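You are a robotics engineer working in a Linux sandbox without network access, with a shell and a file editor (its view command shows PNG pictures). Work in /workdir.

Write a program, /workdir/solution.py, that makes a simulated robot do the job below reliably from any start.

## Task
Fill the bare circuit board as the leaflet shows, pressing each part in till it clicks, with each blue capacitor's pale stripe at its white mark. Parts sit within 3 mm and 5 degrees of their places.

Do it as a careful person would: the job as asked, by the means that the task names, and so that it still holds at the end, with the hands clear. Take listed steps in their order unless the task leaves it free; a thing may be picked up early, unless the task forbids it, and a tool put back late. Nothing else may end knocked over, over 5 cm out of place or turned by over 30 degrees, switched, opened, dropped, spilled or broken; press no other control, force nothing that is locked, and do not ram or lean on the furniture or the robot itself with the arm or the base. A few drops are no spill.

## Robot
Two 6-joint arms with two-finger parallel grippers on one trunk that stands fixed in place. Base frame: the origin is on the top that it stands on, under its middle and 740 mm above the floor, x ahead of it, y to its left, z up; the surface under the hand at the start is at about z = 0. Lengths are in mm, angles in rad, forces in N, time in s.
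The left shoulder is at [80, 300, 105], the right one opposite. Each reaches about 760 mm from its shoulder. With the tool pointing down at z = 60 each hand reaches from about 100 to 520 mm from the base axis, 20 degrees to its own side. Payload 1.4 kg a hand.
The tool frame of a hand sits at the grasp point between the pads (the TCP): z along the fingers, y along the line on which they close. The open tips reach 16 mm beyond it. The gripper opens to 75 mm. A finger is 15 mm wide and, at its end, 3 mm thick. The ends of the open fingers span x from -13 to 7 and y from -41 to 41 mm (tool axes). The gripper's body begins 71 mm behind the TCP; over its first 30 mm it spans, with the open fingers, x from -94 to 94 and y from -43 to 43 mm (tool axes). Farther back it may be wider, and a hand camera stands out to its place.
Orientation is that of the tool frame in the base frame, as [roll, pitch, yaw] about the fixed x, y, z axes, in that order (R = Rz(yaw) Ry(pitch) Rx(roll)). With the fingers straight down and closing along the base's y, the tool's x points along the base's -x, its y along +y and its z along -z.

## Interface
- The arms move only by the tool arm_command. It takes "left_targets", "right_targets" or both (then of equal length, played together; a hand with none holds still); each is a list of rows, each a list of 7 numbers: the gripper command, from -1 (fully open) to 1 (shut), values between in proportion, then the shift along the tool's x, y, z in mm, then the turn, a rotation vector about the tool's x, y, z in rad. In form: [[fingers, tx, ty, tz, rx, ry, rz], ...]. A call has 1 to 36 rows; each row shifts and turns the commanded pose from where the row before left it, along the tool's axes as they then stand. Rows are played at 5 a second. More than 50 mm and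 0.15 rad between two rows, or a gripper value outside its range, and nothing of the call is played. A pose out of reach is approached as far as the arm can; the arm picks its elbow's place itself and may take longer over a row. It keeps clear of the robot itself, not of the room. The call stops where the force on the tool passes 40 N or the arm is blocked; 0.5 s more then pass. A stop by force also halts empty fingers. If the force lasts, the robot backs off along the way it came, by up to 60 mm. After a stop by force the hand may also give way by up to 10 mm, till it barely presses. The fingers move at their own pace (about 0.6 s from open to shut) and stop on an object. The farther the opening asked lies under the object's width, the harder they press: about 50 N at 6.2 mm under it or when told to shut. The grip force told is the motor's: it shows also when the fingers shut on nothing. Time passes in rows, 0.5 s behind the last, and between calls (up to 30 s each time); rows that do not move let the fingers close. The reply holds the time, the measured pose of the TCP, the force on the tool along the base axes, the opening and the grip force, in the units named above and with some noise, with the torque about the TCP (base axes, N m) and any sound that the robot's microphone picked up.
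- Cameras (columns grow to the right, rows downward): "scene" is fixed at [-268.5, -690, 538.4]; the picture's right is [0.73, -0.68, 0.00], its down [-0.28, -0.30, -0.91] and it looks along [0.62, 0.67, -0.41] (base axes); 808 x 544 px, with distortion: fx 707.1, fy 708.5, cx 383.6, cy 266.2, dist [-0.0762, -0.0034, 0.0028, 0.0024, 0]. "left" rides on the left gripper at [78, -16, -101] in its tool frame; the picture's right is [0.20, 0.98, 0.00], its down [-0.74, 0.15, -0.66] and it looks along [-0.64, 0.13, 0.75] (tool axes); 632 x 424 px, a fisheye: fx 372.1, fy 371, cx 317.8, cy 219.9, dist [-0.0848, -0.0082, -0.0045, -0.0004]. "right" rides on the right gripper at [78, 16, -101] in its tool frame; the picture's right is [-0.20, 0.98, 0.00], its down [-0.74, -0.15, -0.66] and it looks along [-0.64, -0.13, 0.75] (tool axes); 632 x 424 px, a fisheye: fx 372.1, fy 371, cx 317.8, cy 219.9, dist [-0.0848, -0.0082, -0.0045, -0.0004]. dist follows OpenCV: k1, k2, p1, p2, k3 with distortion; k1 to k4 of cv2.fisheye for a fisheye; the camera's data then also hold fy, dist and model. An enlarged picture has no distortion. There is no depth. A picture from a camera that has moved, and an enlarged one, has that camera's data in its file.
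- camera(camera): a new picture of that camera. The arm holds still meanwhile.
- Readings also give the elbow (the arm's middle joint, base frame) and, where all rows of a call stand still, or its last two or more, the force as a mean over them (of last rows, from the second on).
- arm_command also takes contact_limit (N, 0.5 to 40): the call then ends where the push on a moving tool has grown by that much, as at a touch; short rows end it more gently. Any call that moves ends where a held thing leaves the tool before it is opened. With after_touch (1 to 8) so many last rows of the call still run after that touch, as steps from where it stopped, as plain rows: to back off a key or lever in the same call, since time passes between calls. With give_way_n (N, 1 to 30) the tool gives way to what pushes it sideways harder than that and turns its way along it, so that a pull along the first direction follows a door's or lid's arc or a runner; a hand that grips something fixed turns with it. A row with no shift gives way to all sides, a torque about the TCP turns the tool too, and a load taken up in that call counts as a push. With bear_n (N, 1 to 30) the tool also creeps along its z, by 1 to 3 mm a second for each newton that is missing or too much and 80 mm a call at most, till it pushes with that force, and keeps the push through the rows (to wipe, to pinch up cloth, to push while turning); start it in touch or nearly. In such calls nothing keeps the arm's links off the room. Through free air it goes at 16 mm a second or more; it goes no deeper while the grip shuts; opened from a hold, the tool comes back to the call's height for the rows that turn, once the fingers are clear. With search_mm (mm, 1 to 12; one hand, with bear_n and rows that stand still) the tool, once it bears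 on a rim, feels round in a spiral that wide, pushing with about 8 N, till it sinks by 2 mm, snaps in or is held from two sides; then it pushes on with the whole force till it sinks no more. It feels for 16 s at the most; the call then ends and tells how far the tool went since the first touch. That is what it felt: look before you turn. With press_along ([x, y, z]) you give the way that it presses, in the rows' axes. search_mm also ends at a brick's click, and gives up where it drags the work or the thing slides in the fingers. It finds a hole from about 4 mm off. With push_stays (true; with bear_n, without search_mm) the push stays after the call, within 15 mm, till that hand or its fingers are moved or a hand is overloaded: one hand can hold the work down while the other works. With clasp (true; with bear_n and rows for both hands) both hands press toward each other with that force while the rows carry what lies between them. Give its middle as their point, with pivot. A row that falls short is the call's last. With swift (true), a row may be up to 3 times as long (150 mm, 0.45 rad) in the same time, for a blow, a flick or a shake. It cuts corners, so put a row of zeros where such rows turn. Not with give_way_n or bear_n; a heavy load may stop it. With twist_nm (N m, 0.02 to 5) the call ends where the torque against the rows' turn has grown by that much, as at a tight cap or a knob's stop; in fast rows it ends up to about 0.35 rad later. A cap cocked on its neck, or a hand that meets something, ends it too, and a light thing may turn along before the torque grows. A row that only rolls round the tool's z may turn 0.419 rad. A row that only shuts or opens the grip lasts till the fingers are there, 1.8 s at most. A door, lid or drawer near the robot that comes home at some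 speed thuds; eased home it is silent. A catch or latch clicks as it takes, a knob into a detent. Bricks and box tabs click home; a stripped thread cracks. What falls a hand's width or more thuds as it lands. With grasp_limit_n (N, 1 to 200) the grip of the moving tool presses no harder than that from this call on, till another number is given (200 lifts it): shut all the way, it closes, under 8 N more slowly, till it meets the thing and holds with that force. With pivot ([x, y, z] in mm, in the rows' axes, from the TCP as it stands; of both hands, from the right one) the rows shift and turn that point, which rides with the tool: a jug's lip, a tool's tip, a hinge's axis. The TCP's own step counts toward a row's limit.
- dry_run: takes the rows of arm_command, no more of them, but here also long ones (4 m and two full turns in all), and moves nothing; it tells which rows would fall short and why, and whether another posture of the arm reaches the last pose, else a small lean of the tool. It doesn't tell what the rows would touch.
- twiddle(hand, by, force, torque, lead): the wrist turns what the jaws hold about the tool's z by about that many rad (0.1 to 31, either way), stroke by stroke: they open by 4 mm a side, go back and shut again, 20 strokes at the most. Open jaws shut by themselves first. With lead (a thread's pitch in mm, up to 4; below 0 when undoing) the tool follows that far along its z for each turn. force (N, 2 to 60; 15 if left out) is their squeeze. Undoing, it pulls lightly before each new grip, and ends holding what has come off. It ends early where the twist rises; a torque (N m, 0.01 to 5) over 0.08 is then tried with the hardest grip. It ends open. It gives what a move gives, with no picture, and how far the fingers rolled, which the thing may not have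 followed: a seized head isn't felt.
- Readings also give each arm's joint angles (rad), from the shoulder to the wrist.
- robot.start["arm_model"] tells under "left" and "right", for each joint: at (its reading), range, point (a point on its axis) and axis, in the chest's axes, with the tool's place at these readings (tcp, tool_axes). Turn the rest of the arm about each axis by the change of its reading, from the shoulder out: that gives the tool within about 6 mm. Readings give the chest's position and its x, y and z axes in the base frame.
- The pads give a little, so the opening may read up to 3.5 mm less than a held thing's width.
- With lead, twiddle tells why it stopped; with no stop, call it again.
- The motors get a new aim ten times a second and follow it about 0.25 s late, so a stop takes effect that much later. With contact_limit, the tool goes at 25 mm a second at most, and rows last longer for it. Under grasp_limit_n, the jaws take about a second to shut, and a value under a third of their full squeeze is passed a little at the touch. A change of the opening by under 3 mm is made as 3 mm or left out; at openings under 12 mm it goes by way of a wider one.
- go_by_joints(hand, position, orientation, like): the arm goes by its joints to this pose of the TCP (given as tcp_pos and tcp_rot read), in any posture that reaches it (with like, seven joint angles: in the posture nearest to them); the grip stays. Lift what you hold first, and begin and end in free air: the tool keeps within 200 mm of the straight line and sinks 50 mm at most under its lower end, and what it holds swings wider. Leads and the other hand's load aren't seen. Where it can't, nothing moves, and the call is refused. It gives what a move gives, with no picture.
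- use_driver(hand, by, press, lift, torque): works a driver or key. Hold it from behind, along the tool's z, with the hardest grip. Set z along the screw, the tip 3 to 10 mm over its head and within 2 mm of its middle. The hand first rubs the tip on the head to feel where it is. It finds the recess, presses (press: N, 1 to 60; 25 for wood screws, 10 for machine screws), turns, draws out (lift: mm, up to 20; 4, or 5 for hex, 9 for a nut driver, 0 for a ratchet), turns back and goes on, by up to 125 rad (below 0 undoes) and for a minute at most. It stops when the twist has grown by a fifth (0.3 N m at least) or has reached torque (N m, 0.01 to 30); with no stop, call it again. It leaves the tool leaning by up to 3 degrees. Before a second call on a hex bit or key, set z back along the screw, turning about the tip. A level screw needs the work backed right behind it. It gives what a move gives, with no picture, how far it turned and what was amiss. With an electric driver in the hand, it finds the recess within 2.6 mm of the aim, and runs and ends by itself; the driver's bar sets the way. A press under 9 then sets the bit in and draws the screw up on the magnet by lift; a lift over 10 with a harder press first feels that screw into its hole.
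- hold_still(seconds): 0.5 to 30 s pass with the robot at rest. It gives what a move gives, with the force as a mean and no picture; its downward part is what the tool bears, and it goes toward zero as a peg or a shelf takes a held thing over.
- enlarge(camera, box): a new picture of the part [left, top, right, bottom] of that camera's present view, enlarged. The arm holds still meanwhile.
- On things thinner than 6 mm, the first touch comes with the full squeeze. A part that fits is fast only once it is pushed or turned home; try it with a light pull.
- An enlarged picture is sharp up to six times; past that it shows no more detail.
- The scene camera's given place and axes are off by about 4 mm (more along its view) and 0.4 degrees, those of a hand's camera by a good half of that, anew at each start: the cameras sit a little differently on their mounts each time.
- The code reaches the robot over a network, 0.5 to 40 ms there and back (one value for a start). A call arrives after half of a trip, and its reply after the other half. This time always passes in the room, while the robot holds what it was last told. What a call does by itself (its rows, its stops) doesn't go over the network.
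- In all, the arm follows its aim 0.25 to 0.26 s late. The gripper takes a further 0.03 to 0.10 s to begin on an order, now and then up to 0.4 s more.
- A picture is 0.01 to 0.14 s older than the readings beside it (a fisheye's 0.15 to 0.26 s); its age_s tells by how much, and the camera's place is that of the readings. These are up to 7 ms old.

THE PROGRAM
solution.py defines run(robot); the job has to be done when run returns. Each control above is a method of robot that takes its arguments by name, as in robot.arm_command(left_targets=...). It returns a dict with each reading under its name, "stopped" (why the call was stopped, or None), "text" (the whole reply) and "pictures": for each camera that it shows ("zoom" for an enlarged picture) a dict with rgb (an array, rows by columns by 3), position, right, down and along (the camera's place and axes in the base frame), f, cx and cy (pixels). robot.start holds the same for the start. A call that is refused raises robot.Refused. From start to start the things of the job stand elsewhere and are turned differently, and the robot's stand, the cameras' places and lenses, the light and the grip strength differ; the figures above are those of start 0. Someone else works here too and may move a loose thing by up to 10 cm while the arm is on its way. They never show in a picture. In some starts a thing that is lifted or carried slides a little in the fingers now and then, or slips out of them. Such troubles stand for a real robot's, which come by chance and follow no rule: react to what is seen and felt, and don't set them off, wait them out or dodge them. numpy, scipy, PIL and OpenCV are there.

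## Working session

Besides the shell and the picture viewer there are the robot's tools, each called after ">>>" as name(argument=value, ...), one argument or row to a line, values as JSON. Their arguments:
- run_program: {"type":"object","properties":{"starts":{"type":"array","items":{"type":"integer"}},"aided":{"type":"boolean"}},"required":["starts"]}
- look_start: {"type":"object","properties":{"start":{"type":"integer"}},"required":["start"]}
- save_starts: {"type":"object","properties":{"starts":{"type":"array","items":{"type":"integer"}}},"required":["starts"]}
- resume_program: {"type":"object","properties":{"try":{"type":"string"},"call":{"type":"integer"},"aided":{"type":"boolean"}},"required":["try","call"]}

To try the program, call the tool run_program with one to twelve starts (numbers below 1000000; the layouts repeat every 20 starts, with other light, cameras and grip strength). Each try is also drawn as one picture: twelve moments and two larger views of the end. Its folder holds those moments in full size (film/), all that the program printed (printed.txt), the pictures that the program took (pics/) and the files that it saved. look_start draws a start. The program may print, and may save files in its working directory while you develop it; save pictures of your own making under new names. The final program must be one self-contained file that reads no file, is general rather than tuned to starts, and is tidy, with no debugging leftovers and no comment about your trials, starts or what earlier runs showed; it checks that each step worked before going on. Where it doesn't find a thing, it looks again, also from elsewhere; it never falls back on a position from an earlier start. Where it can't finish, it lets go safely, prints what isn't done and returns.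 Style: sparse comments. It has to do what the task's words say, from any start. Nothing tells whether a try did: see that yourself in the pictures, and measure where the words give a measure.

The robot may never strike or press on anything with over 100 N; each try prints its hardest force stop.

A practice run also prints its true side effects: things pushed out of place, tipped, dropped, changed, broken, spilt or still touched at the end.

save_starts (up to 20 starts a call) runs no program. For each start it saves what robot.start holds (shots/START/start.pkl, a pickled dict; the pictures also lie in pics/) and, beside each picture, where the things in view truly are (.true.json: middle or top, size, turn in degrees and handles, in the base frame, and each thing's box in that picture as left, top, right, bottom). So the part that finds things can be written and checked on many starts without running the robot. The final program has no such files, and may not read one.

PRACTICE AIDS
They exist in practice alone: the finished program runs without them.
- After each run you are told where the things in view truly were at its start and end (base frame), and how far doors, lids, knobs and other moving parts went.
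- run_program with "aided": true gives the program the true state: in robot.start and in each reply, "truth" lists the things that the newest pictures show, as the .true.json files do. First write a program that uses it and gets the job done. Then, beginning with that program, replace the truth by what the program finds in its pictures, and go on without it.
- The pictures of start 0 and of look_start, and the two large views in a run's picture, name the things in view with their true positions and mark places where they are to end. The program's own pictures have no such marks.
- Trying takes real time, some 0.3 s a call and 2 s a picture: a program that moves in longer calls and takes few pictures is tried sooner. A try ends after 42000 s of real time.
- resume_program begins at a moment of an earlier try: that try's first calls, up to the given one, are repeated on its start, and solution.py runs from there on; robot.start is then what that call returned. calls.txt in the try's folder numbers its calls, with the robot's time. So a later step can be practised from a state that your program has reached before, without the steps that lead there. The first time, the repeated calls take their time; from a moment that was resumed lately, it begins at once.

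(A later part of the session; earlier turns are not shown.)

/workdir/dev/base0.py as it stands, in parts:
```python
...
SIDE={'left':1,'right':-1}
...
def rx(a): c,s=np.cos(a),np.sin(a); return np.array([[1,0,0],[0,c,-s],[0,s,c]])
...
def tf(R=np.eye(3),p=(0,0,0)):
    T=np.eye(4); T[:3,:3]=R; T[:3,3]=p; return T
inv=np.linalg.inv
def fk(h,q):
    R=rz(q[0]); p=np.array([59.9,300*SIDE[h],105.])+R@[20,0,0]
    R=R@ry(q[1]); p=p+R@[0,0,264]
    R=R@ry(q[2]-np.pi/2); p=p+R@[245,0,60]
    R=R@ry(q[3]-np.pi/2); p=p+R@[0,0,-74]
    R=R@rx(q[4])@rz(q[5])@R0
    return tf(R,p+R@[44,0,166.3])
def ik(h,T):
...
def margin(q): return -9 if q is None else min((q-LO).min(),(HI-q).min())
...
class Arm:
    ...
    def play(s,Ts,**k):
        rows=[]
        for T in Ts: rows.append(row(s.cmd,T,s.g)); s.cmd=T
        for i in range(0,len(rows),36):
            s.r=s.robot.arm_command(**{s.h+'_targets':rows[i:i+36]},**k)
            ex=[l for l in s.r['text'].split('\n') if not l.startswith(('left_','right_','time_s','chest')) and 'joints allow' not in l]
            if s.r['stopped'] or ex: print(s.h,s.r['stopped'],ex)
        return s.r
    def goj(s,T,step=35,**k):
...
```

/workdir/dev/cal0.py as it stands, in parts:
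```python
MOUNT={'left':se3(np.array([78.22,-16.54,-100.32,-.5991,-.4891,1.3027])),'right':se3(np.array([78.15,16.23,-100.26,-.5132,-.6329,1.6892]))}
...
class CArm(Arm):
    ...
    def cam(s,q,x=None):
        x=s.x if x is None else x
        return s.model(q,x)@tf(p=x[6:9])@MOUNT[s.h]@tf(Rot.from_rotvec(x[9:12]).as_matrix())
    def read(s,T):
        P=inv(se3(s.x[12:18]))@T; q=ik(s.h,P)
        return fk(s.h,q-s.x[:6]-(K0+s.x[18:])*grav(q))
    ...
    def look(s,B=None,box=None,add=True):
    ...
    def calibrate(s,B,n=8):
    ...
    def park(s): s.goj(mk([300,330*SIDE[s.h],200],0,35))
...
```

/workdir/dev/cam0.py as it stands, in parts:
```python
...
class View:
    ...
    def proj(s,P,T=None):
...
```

View /workdir/a.png

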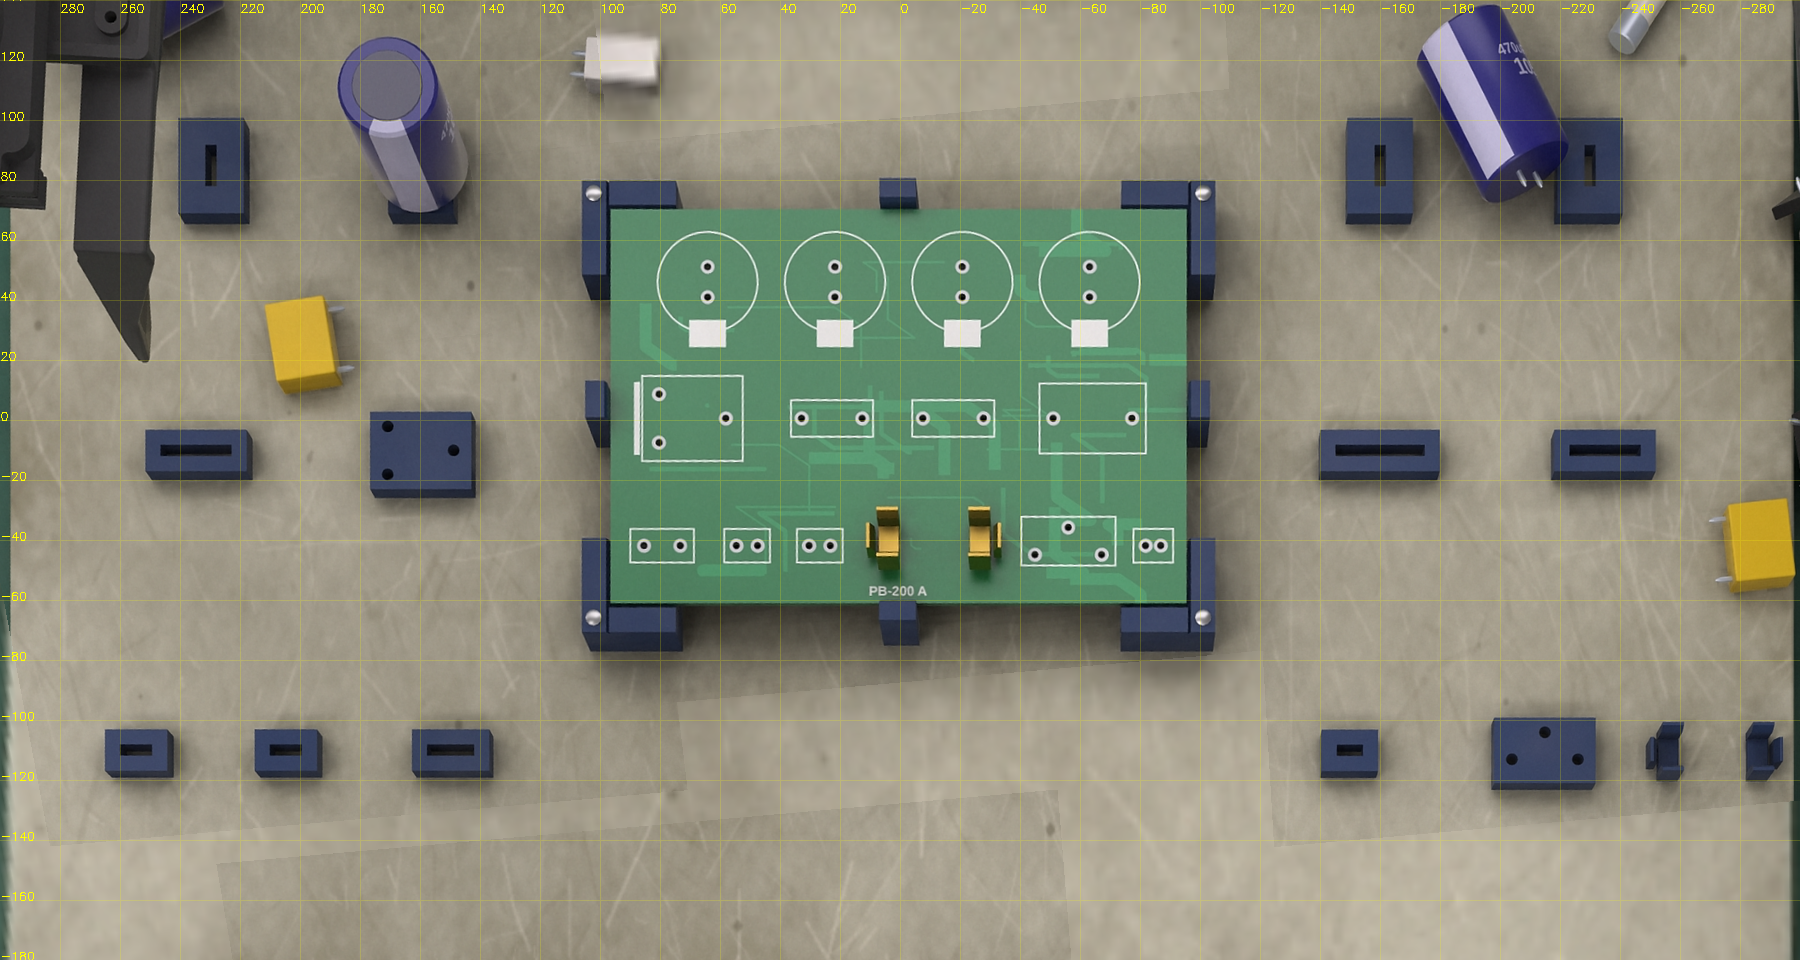

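```bash
cd /workdir
cat >> dev/cal0.py <<'E'
def box_for(v,P,rad):
    u=v.proj(P); d=np.linalg.norm(P-v.T[:3,3]); h=max(v.f*rad/d,30)
    return [int(max(0,u[0]-h)),int(max(0,u[1]-h)),int(min(631,u[0]+h)),int(min(423,u[1]+h))]
def look_poses(h,P,B,n=4000,dist=(190,260),seed=0):
    rng=np.random.default_rng(seed); out=[]; C=MOUNT[h]
    for i in range(n):
        az,el=rng.uniform(0,2*np.pi),np.radians(rng.uniform(42,75)); d=np.array([np.cos(az)*np.cos(el),np.sin(az)*np.cos(el),np.sin(el)])
        z=-d; x=np.cross(z,rng.normal(size=3)); x/=np.linalg.norm(x); R=np.array([x,np.cross(z,x),z]).T@rx(-rng.uniform(.25,.38))
        T=tf(R,P+d*rng.uniform(*dist))@inv(C); q=ik(h,T)
        if margin(q)<.1: continue
        pts=np.array([[0,40,16,1],[0,-40,16,1],[-99,60,-54,1],[-99,-60,-54,1],[100,0,-107,1],[-44,0,-230,1]])@T.T; p=pts[:,:3]-B[:3,3]
        if pts[:,2].min()<95 or (p[:,0]-(164+.364*p[:,2])).max()>-30 or (pts[:,1]*SIDE[h]).min()<-130 or np.hypot(pts[:,0]-60,pts[:,1]-300*SIDE[h]).min()<170 or pts[:,0].min()<140: continue
        out.append((T,q,d))
    return out
E
cat > dev/e6.py <<'E'
def run(robot):
    th=robot.start['truth']; th=th['things'] if isinstance(th,dict) else th
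    B=tf(p=[t for t in th if t['name']=='bare board'][0]['centre'][:2]+[34]); log=[]
    A={h:CArm(robot,h) for h in SIDE}
    for a in A.values(): a.park()
    for h,a in A.items():
        a.calibrate(B)
        parts=[t for t in th if t['size'][0]<60 and (t['centre'][1]>0)==(h=='left')]
        for t in parts:
            P=np.array(t['centre'],float); c=look_poses(h,P,B); used=[]
            for k in range(3):
                if not c: break
                q0=ik(h,a.cmd); T,q,d=min(c,key=lambda o:np.abs(o[1]-q0).max()*.3+(max(o[2]@u for u in used)*3 if used else 0)); used.append(d)
                qm=(q+q0)/2; qm[1]-=.12; qm[2]-=.05
                if margin(qm)>0: a.goj(fk(h,qm))
                a.goj(a.read(T) if margin(ik(h,a.read(T)))>0 else T); a.play([a.cmd])
                v=View(robot.start['pictures'][h]); v.T=a.cam(ik(h,a.T))
                if k==0: w=a.look(B,add=False); log.append(dict(tag='wide',t=t,v=w.__dict__))
                box=box_for(v,P,max(t['size'])*.6+14); z=a.look(box=box)
                log.append(dict(tag='zoom',t=t,v=z.__dict__,box=box,rel=inv(a.T@MOUNT[h])@z.T0))
        a.park()
    pickle.dump(dict(B=B,log=log,truth=th,x={h:a.x for h,a in A.items()}),open('log.pkl','wb'))
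E
cat dev/base0.py dev/cam0.py dev/cal0.py dev/e6.py > solution.py; python3 - <<'E'
exec(open('/workdir/solution.py').read())
for P in ([546,-221,20],[198,16,5],[528,-299,15],[522,125,20]): print(len(look_poses('left' if P[1]>0 else 'right',np.array(P,float),tf(p=(403,30,34)))))
E
```

```text
121
20
117
131
```

>>> run_program(
  starts=[0,3],
  aided=true,
)

```text
start 0: the program ran to its end; ended at 202 s after 199 calls; force stops 0; side effects: none; picture: runs/013_start0/film.png
truly, at the start (base frame, mm): cartridge fuse middle [470.0, -222.0, 20.0], turned 106.0 degrees; white header middle [179.0, 164.0, 20.0], turned -83.0 degrees; red header middle [153.0, -103.0, 9.0], turned -90.0 degrees; film capacitor middle [316.0, 172.0, 21.0], turned 111.0 degrees; film capacitor middle [314.0, -300.0, 21.0], turned -101.0 degrees; power relay middle [214.0, 109.0, 29.0], turned 132.0 degrees; cement resistor middle [211.0, -85.0, 20.0], turned 135.0 degrees; cement resistor middle [140.0, 126.0, 5.0], turned 166.0 degrees; finned rectifier middle [263.0, 37.0, 23.0], turned -13.0 degrees; ring choke middle [462.0, -33.0, 25.0], turned -112.0 degrees; electrolytic capacitor middle [408.0, 144.0, 31.0], turned 47.0 degrees; electrolytic capacitor middle [474.0, 65.0, 31.0], turned 9.0 degrees; electrolytic capacitor middle [472.0, -164.0, 31.0], turned -116.0 degrees; electrolytic capacitor middle [465.0, -339.0, 31.0], turned -137.0 degrees; bare board middle [353.0, -70.0, 38.0], turned -90.0 degrees; board kit pallet middle [443.0, -70.0, 20.0], turned -90.0 degrees
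truly, at the end (base frame, mm): cartridge fuse middle [470.0, -222.0, 20.0], turned 106.0 degrees; white header middle [179.0, 164.0, 20.0], turned -83.0 degrees; red header middle [153.0, -103.0, 9.0], turned -90.0 degrees; film capacitor middle [316.0, 172.0, 21.0], turned 111.0 degrees; film capacitor middle [314.0, -300.0, 21.0], turned -101.0 degrees; power relay middle [214.0, 109.0, 29.0], turned 132.0 degrees; cement resistor middle [140.0, 126.0, 5.0], turned 166.0 degrees; ring choke middle [462.0, -33.0, 25.0], turned -112.0 degrees; electrolytic capacitor middle [408.0, 144.0, 31.0], turned 47.0 degrees; electrolytic capacitor middle [474.0, 65.0, 31.0], turned 9.0 degrees; electrolytic capacitor middle [472.0, -164.0, 31.0], turned -116.0 degrees; electrolytic capacitor middle [465.0, -339.0, 31.0], turned -137.0 degrees; bare board middle [353.0, -70.0, 38.0], turned -90.0 degrees; board kit pallet middle [443.0, -70.0, 20.0], turned -90.0 degrees; leaflet middle [614.0, -70.0, 148.0], turned -90.0 degrees; test meter middle [563.0, 670.0, 70.0], turned -90.0 degrees
left 8 [-0.48 -0.68  0.71 -2.18 -0.47 -2.27] [-2.37  2.7   0.69]
right 8 [-1.08  1.01  0.2   4.29 -0.57 -1.55] [ 2.51  1.86 -1.6 ]

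start 3: the program ran to its end; ended at 226 s after 225 calls; force stops 0; side effects: none; picture: runs/013_start3/film.png
truly, at the start (base frame, mm): cartridge fuse middle [250.0, -303.0, 20.0], turned 29.0 degrees; white header middle [405.0, 199.0, 22.0], turned 84.0 degrees; red header middle [345.0, 144.0, 20.0], turned 107.0 degrees; film capacitor middle [378.0, 110.0, 21.0], turned -97.0 degrees; film capacitor middle [427.0, -257.0, 21.0], turned -56.0 degrees; power relay middle [401.0, 300.0, 14.0], turned -16.0 degrees; cement resistor middle [553.0, 275.0, 20.0], turned 172.0 degrees; cement resistor middle [588.0, 211.0, 20.0], turned 103.0 degrees; finned rectifier middle [506.0, -41.0, 23.0], turned 136.0 degrees; ring choke middle [471.0, -313.0, 25.0], turned -58.0 degrees; electrolytic capacitor middle [443.0, 125.0, 31.0], turned -169.0 degrees; electrolytic capacitor middle [501.0, 29.0, 31.0], turned 87.0 degrees; electrolytic capacitor middle [447.0, -197.0, 31.0], turned 48.0 degrees; electrolytic capacitor middle [575.0, -274.0, 31.0], turned 94.0 degrees; bare board middle [403.0, -20.0, 38.0], turned -90.0 degrees; board kit pallet middle [493.0, -20.0, 20.0], turned -90.0 degrees
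truly, at the end (base frame, mm): cartridge fuse middle [250.0, -303.0, 20.0], turned 29.0 degrees; white header middle [405.0, 199.0, 22.0], turned 84.0 degrees; red header middle [345.0, 144.0, 20.0], turned 107.0 degrees; film capacitor middle [378.0, 110.0, 21.0], turned -97.0 degrees; film capacitor middle [427.0, -257.0, 21.0], turned -56.0 degrees; power relay middle [401.0, 300.0, 14.0], turned -16.0 degrees; cement resistor middle [553.0, 275.0, 20.0], turned 172.0 degrees; cement resistor middle [588.0, 211.0, 20.0], turned 103.0 degrees; finned rectifier middle [506.0, -41.0, 23.0], turned 136.0 degrees; ring choke middle [471.0, -313.0, 25.0], turned -58.0 degrees; electrolytic capacitor middle [443.0, 125.0, 31.0], turned -169.0 degrees; electrolytic capacitor middle [501.0, 29.0, 31.0], turned 87.0 degrees; electrolytic capacitor middle [447.0, -197.0, 31.0], turned 48.0 degrees; electrolytic capacitor middle [575.0, -274.0, 31.0], turned 94.0 degrees; bare board middle [403.0, -20.0, 38.0], turned -90.0 degrees; board kit pallet middle [493.0, -20.0, 20.0], turned -90.0 degrees
t None ['head pan, tilt: [0.079, 0.944]']
right None ['head pan, tilt: [0.079, 0.944]']
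right None ['head pan, tilt: [0.079, 0.944]']
right None ['head pan, tilt: [0.079, 0.944]']
right None ['head pan, tilt: [0.079, 0.944]']
right None ['head pan, tilt: [0.079, 0.944]']
right None ['head pan, tilt: [0.079, 0.944]']
right 8 [-0.6   0.61  0.09  0.04  2.31 -1.47] [ 2.29  0.98 -0.3 ]
right None ['head pan, tilt: [0.079, 0.944]']
right None ['head pan, tilt: [0.079, 0.944]']
right None ['head pan, tilt: [0.079, 0.944]']
right None ['head pan, tilt: [0.079, 0.944]']
right None ['head pan, tilt: [0.079, 0.944]']
right None ['head pan, tilt: [0.079, 0.944]']
right None ['head pan, tilt: [0.079, 0.944]']
right None ['head pan, tilt: [0.079, 0.944]']
right None ['head pan, tilt: [0.079, 0.944]']
right None ['head pan, tilt: [0.079, 0.944]']
right None ['head pan, tilt: [0.079, 0.944]']
right None ['head pan, tilt: [0.079, 0.944]']
right None ['head pan, tilt: [0.079, 0.944]']
right None ['head pan, tilt: [0.079, 0.944]']
right None ['head pan, tilt: [0.079, 0.944]']
right None ['head pan, tilt: [0.079, 0.944]']
right None ['head pan, tilt: [0.079, 0.944]']
right None ['head pan, tilt: [0.079, 0.944]']
right None ['head pan, tilt: [0.079, 0.944]']
right None ['head pan, tilt: [0.079, 0.944]']
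right None ['head pan, tilt: [0.079, 0.944]']
right None ['head pan, tilt: [0.079, 0.944]']
right None ['head pan, tilt: [0.079, 0.944]']
right None ['head pan, tilt: [0.079, 0.944]']
right None ['head pan, tilt: [0.079, 0.944]']
right None ['head pan, tilt: [0.079, 0.944]']
right None ['head pan, tilt: [0.079, 0.944]']
right None ['head pan, tilt: [0.079, 0.944]']
right None ['head pan, tilt: [0.079, 0.944]']
right None ['head pan, tilt: [0.079, 0.944]']
right None ['head pan, tilt: [0.079, 0.944]']
right None ['head pan, tilt: [0.079, 0.944]']
right None ['head pan, tilt: [0.079, 0.944]']
right None ['head pan, tilt: [0.079, 0.944]']
right None ['head pan, tilt: [0.079, 0.944]']
right None ['head pan, tilt: [0.079, 0.944]']
right None ['head pan, tilt: [0.079, 0.944]']
right None ['head pan, tilt: [0.079, 0.944]']
right None ['head pan, tilt: [0.079, 0.944]']
right None ['head pan, tilt: [0.079, 0.944]']
right None ['head pan, tilt: [0.079, 0.944]']
right None ['head pan, tilt: [0.079, 0.944]']
right None ['head pan, tilt: [0.079, 0.944]']
right None ['head pan, tilt: [0.079, 0.944]']
right None ['head pan, tilt: [0.079, 0.944]']
right None ['head pan, tilt: [0.079, 0.944]']
```

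```bash
cd /workdir; cat > dev/t.py <<'E'
import pickle,cv2,numpy as np
D={s:pickle.load(open(f'runs/013_start{s}/log.pkl','rb')) for s in (0,3)}
def sheet(names,out,sz=400,cols=4):
    ims=[]
    for n in names:
        for s in D:
            zs=[l for l in D[s]['log'] if l['tag']=='zoom' and l['t']['name']==n]
            ims+=[cv2.resize(l['v']['rgb'][...,::-1],(sz,sz),interpolation=cv2.INTER_AREA) for l in zs[:3] ]
    while len(ims)%cols: ims.append(ims[0]*0)
    cv2.imwrite(out,np.vstack([np.hstack(ims[i:i+cols]) for i in range(0,len(ims),cols)]))
sheet(['finned rectifier','ring choke'],'a.png',450)
sheet(['white header','red header','power relay','cartridge fuse'],'b.png',310,6)
for l in D[0]['log'][:8]:
    if l['tag']=='zoom': print(l['box'],l['v']['f'],l['v']['cx'],l['v']['cy'],l['v']['rgb'].shape,l['rel'][:3,:3].round(3).tolist())
E
python3 dev/t.py
```

```text
[263, 58, 358, 153] 2120.8 362.2 1019.4 (632, 632, 3) [[1.0, -0.002, 0.002], [0.002, 1.0, 0.0], [-0.002, -0.0, 1.0]]
[260, 34, 365, 139] 1818.3 345.9 1036.4 (632, 632, 3) [[1.0, -0.0, 0.002], [0.0, 1.0, 0.0], [-0.002, -0.0, 1.0]]
[267, 67, 359, 160] 2213.8 347.5 992.9 (632, 632, 3) [[1.0, -0.001, 0.002], [0.001, 1.0, -0.0], [-0.002, 0.0, 1.0]]
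[259, 37, 367, 146] 1772.7 342.4 990.6 (632, 632, 3) [[1.0, 0.0, 0.0], [-0.0, 1.0, -0.0], [-0.0, 0.0, 1.0]]
[261, 63, 367, 169] 1943.1 338.4 901.0 (632, 632, 3) [[1.0, -0.001, 0.002], [0.001, 1.0, -0.001], [-0.002, 0.001, 1.0]]
[261, 54, 371, 164] 1839.5 325.7 911.2 (632, 632, 3) [[1.0, -0.0, 0.001], [0.0, 1.0, -0.001], [-0.001, 0.001, 1.0]]
```

View /workdir/a.png

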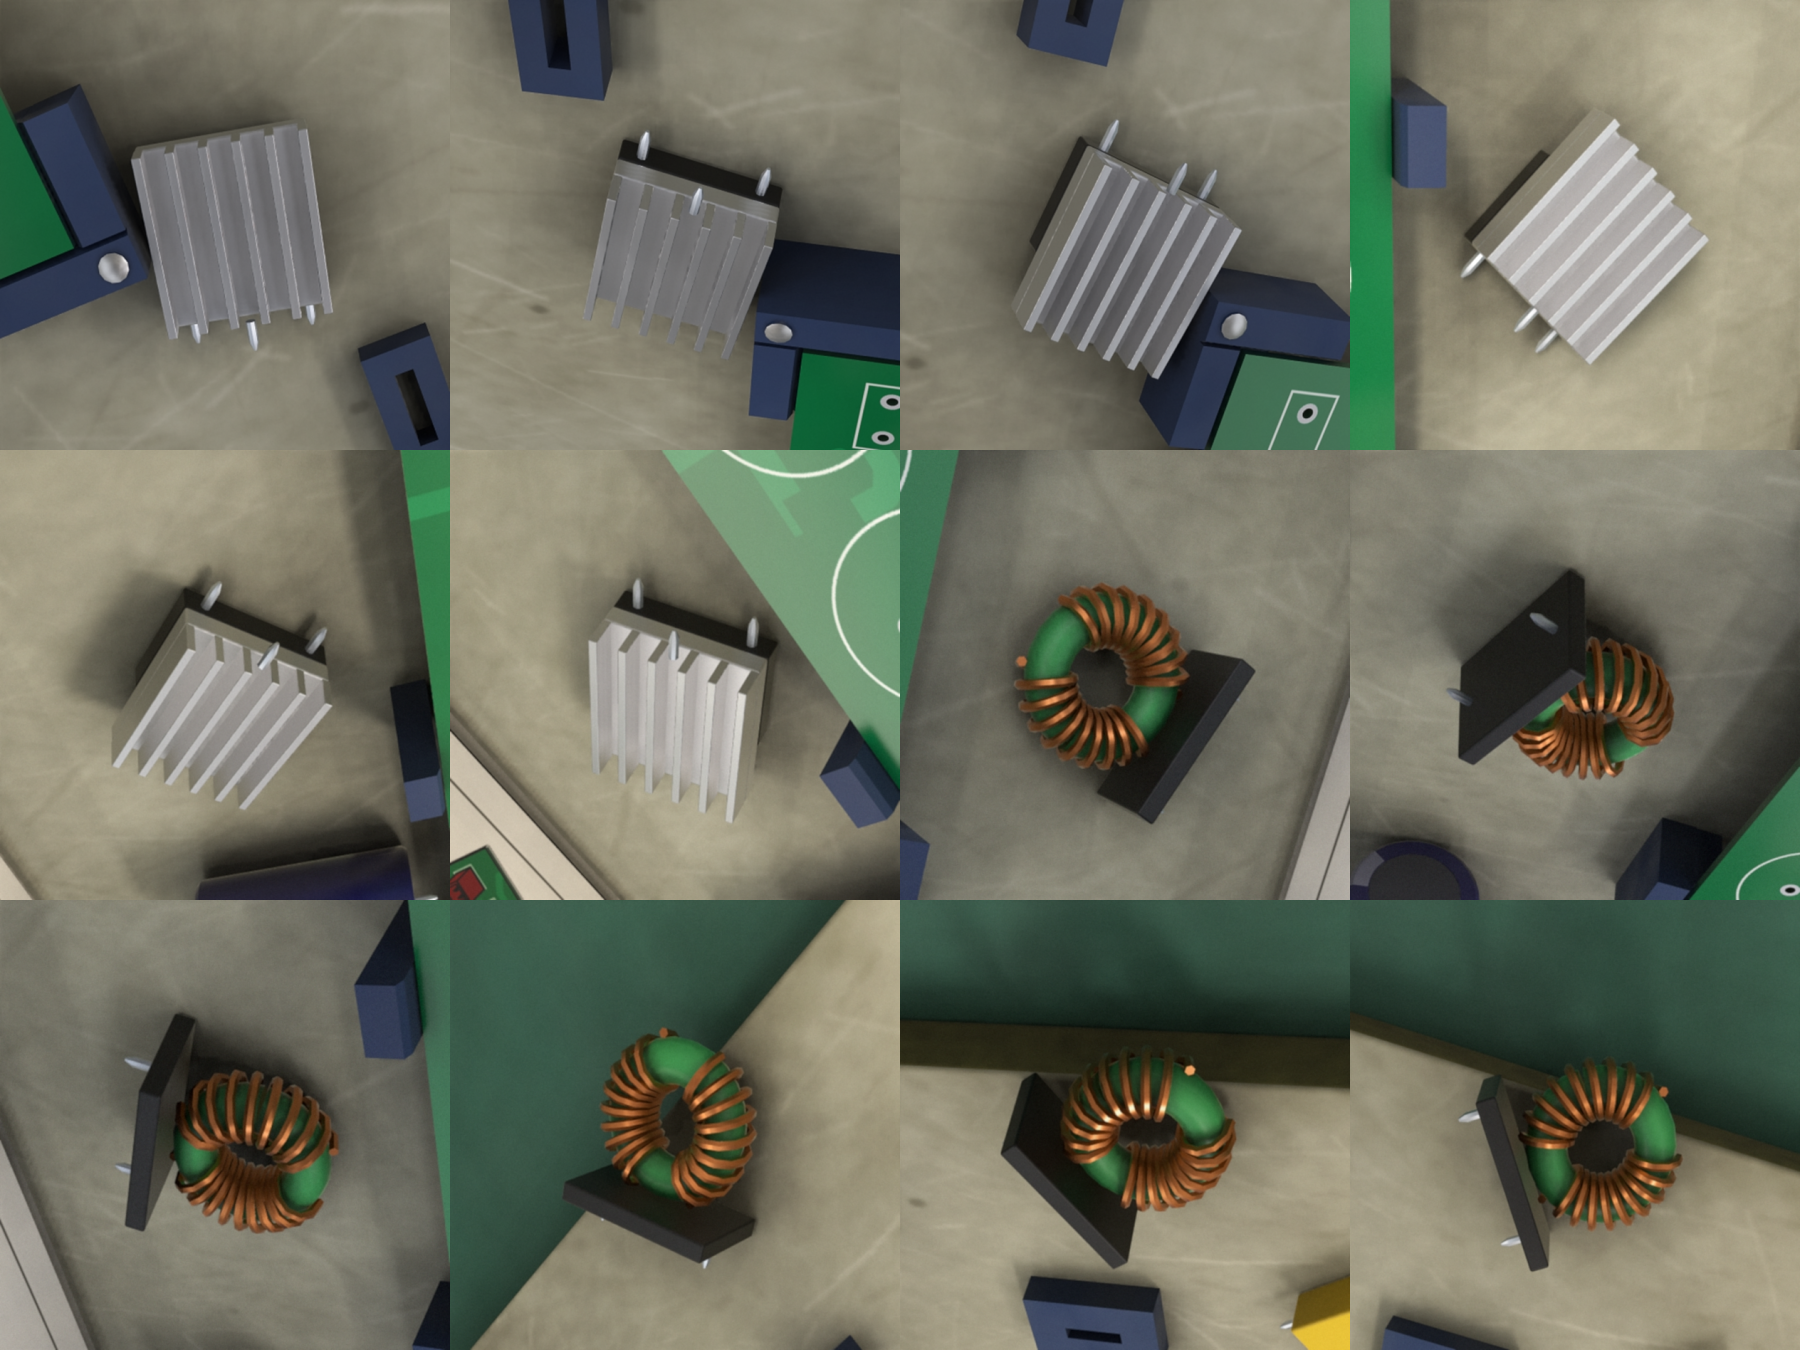

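View /workdir/b.png

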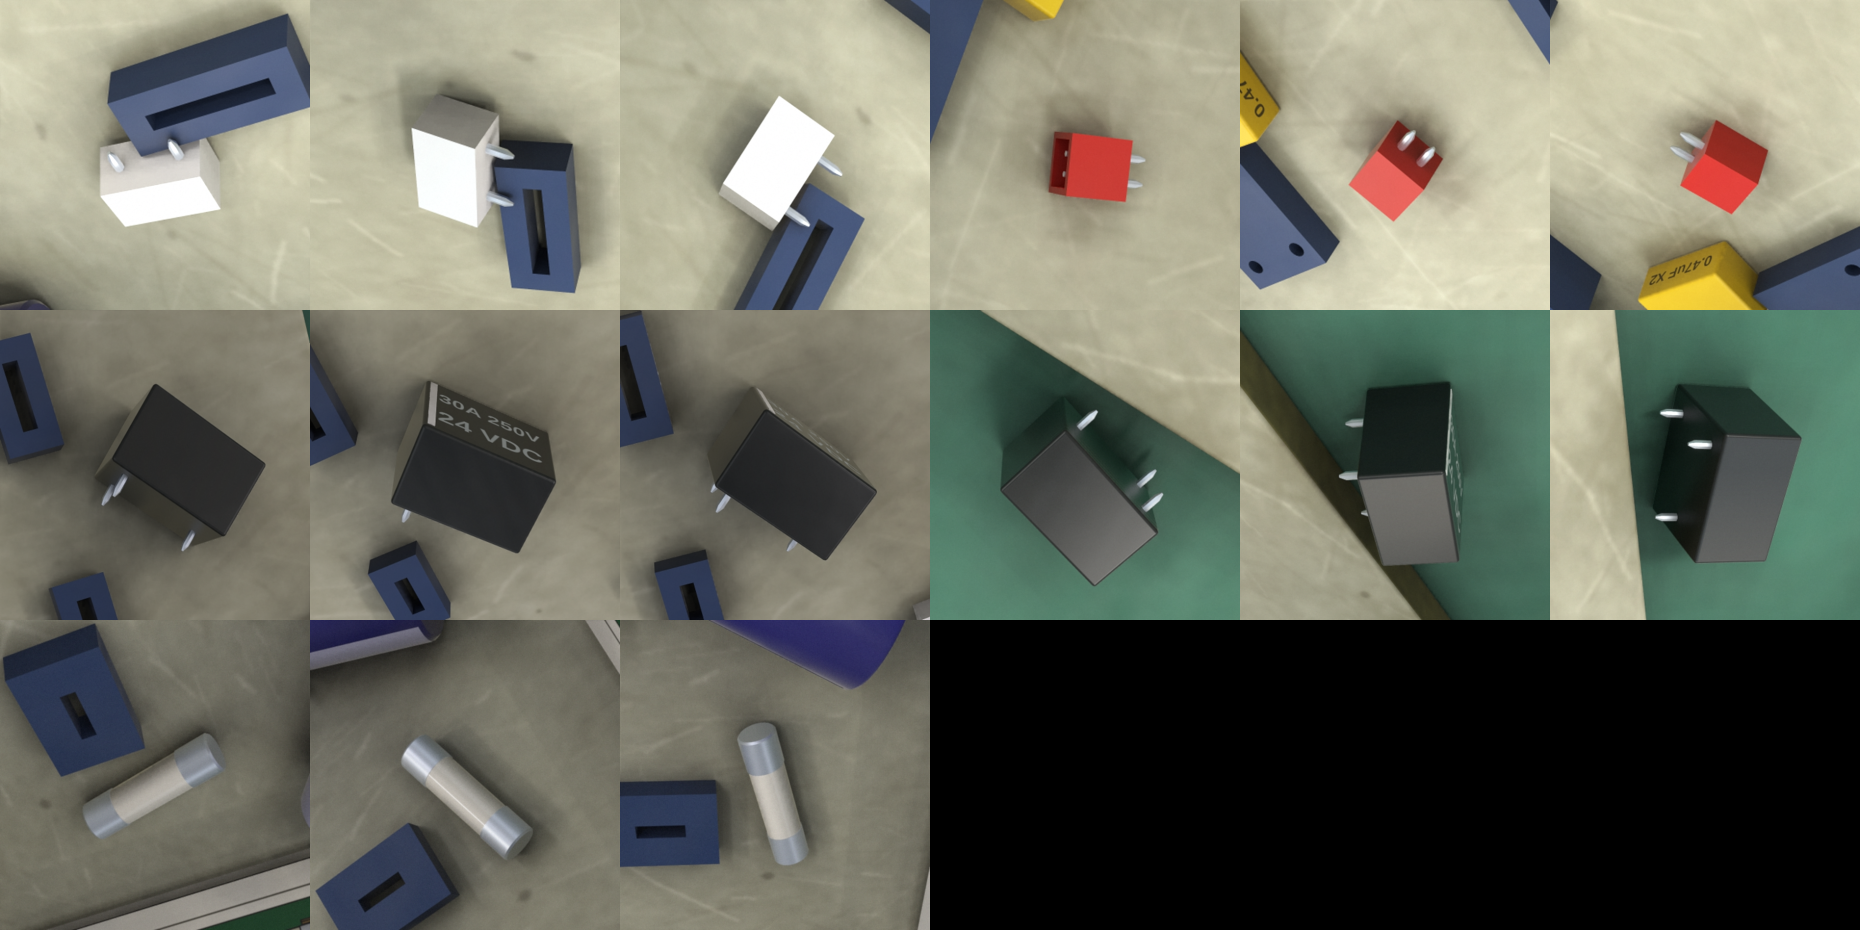

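```bash
cd /workdir && ls -la . dev runs | head -80 && cat dev/base0.py
```

```text
.:
total 17004
drwxr-xr-x  7 agent agent    4096 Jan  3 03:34 .
drwxr-xr-x 22 root  root     4096 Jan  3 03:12 ..
-rw-r--r--  1 agent agent 2801020 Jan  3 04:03 a.png
-rw-r--r--  1 agent agent 1553338 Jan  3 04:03 b.png
-rw-r--r--  1 agent agent  247383 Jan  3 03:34 cal8.pkl
drwxr-xr-x  2 agent agent    4096 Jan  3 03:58 dev
-rw-r--r--  1 agent agent     574 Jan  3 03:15 lst.py
-rw-r--r--  1 agent agent 2489082 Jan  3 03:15 m0.png
-rw-r--r--  1 agent agent 2632572 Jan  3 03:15 m12.png
-rw-r--r--  1 agent agent 2417176 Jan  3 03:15 m16.png
-rw-r--r--  1 agent agent 2705665 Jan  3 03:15 m4.png
-rw-r--r--  1 agent agent 2491658 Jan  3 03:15 m8.png
-rw-r--r--  1 agent agent     440 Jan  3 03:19 mont.py
drwxr-xr-x  2 agent agent    4096 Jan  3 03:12 pics
drwxr-xr-x 15 agent agent    4096 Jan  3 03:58 runs
drwxr-xr-x 22 agent agent    4096 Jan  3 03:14 shots
-rw-r--r--  1 agent agent   13148 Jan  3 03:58 solution.py
drwxr-xr-x  3 agent agent    4096 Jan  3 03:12 start0

dev:
total 56
drwxr-xr-x 2 agent agent 4096 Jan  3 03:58 .
drwxr-xr-x 7 agent agent 4096 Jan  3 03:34 ..
-rw-r--r-- 1 agent agent 3592 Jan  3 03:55 base0.py
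-rw-r--r-- 1 agent agent 1631 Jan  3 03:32 board0.py
-rw-r--r-- 1 agent agent 3840 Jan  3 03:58 cal0.py
-rw-r--r-- 1 agent agent 4393 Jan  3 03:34 cam0.py
-rw-r--r-- 1 agent agent 1689 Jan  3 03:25 e2.py
-rw-r--r-- 1 agent agent  923 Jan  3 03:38 e3.py
-rw-r--r-- 1 agent agent 1290 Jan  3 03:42 e4.py
-rw-r--r-- 1 agent agent  669 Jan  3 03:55 e5.py
-rw-r--r-- 1 agent agent 1323 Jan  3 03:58 e6.py
-rw-r--r-- 1 agent agent 1108 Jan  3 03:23 k0.py
-rw-r--r-- 1 agent agent  813 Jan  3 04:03 t.py

runs:
total 60
drwxr-xr-x 15 agent agent 4096 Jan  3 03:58 .
drwxr-xr-x  7 agent agent 4096 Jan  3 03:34 ..
drwxr-xr-x  3 agent agent 4096 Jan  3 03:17 002_start8
drwxr-xr-x  4 agent agent 4096 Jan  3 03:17 003_start8
drwxr-xr-x  4 agent agent 4096 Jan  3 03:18 004_start8
drwxr-xr-x  4 agent agent 4096 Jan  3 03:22 005_start8
drwxr-xr-x  4 agent agent 4096 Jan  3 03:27 006_start8
drwxr-xr-x  4 agent agent 4096 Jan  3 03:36 007_start8
drwxr-xr-x  4 agent agent 4096 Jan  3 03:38 008_start8
drwxr-xr-x  4 agent agent 4096 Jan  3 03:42 009_start8
drwxr-xr-x  4 agent agent 4096 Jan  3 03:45 010_start8
drwxr-xr-x  4 agent agent 4096 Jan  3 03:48 011_start8
drwxr-xr-x  4 agent agent 4096 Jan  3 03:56 012_start8
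drwxr-xr-x  4 agent agent 4096 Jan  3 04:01 013_start0
drwxr-xr-x  4 agent agent 4096 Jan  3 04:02 013_start3
import numpy as np, cv2, pickle, time
from scipy.spatial.transform import Rotation as Rot
np.set_printoptions(precision=2,suppress=True,linewidth=170)
SIDE={'left':1,'right':-1}
LO=np.array([-2.58,-1.535,0.035,-1.535,-1.535,-2.059]); HI=np.array([2.58,2.059,3.054,1.535,1.535,2.059])
R0=np.diag([-1.,1,-1])
def rx(a): c,s=np.cos(a),np.sin(a); return np.array([[1,0,0],[0,c,-s],[0,s,c]])
def ry(a): c,s=np.cos(a),np.sin(a); return np.array([[c,0,s],[0,1,0],[-s,0,c]])
def rz(a): c,s=np.cos(a),np.sin(a); return np.array([[c,-s,0],[s,c,0],[0,0,1]])
def tf(R=np.eye(3),p=(0,0,0)):
    T=np.eye(4); T[:3,:3]=R; T[:3,3]=p; return T
inv=np.linalg.inv
def fk(h,q):
    R=rz(q[0]); p=np.array([59.9,300*SIDE[h],105.])+R@[20,0,0]
    R=R@ry(q[1]); p=p+R@[0,0,264]
    R=R@ry(q[2]-np.pi/2); p=p+R@[245,0,60]
    R=R@ry(q[3]-np.pi/2); p=p+R@[0,0,-74]
    R=R@rx(q[4])@rz(q[5])@R0
    return tf(R,p+R@[44,0,166.3])
def ik(h,T):
    R=T[:3,:3]; W=T[:3,3]-R@[44,0,166.3]-[59.9,300*SIDE[h],105.]
    q1=np.arctan2(W[1],W[0]); M=rz(-q1)@R@R0
    q5=np.arcsin(np.clip(-M[1,2],-1,1)); ph=np.arctan2(M[0,2],M[2,2]); q6=np.arctan2(M[1,0],M[1,1])
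    r=np.hypot(W[0],W[1])-20+74*np.sin(ph); z=W[2]+74*np.cos(ph)
    L2=np.hypot(245,60); d=np.hypot(r,z); c=(264**2+d*d-L2**2)/(2*264*d)
    if abs(c)>1: return None
    q2=np.arctan2(r,z)-np.arccos(c)
    f=np.arctan2(-(z-264*np.cos(q2)),r-264*np.sin(q2))+np.arctan2(60,245)
    return np.array([q1,q2,f-q2+np.pi/2,ph-f+np.pi/2,q5,q6])
def margin(q): return -9 if q is None else min((q-LO).min(),(HI-q).min())
def pose(r,h): return tf(Rot.from_euler('xyz',r[h+'_tcp_rot']).as_matrix(),r[h+'_tcp_pos'])
def joints(r,h):
    j=r[h+'_joint angles']; s=-SIDE[h]
    return np.array([s*j[0],j[1],j[3],j[4],-s*(j[5]-np.pi/2),-s*j[6]])
def mk(p,yaw=0,pitch=0,roll=0,spin=0):
    d=np.radians; return tf(rz(d(yaw))@ry(-d(pitch))@rx(d(roll))@rz(d(spin))@R0,p)
def row(A,B,g):
    d=inv(A)@B; return [float(g),*map(float,d[:3,3]),*map(float,Rot.from_matrix(d[:3,:3]).as_rotvec())]
def grip(w): return float(np.clip(1-2*w/75,-1,1))
class Arm:
    def __init__(s,robot,h):
        s.robot,s.h=robot,h; s.r=robot.start; s.cmd=pose(s.r,h); s.g=-1; s.log=[]
    @property
    def T(s): return pose(s.r,s.h)
    def play(s,Ts,**k):
        rows=[]
        for T in Ts: rows.append(row(s.cmd,T,s.g)); s.cmd=T
        for i in range(0,len(rows),36):
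            s.r=s.robot.arm_command(**{s.h+'_targets':rows[i:i+36]},**k)
            ex=[l for l in s.r['text'].split('\n') if not l.startswith(('left_','right_','time_s','chest')) and 'joints allow' not in l]
            if s.r['stopped'] or ex: print(s.h,s.r['stopped'],ex)
        return s.r
    def goj(s,T,step=35,**k):
        a,b=ik(s.h,s.cmd),ik(s.h,T); assert margin(b)>0,(b,T)
        n=1
        while True:
            Ts=[s.cmd]+[fk(s.h,a+(b-a)*(i+1)/n) for i in range(n)]
            rs=np.array([row(A,B,0) for A,B in zip(Ts,Ts[1:])])
            if np.linalg.norm(rs[:,1:4],axis=1).max()<step and np.linalg.norm(rs[:,4:],axis=1).max()<0.14: break
            n+=1
        return s.play(Ts[1:],**k)
    def gol(s,T,step=25,**k):
        A=s.cmd; rv=Rot.from_matrix(A[:3,:3].T@T[:3,:3]).as_rotvec(); dp=T[:3,3]-A[:3,3]
        n=int(max(1,np.ceil(np.linalg.norm(dp)/step),np.ceil(np.linalg.norm(rv)/0.13)))
        return s.play([tf(A[:3,:3]@Rot.from_rotvec(rv*(i+1)/n).as_matrix(),A[:3,3]+dp*(i+1)/n) for i in range(n)],**k)
    def width(s,w,**k):
        s.g=grip(w); return s.play([s.cmd],**k)
    def err(s):
        return s.T[:3,3]-s.cmd[:3,3],np.degrees(Rot.from_matrix(s.T[:3,:3]@s.cmd[:3,:3].T).as_rotvec())
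```

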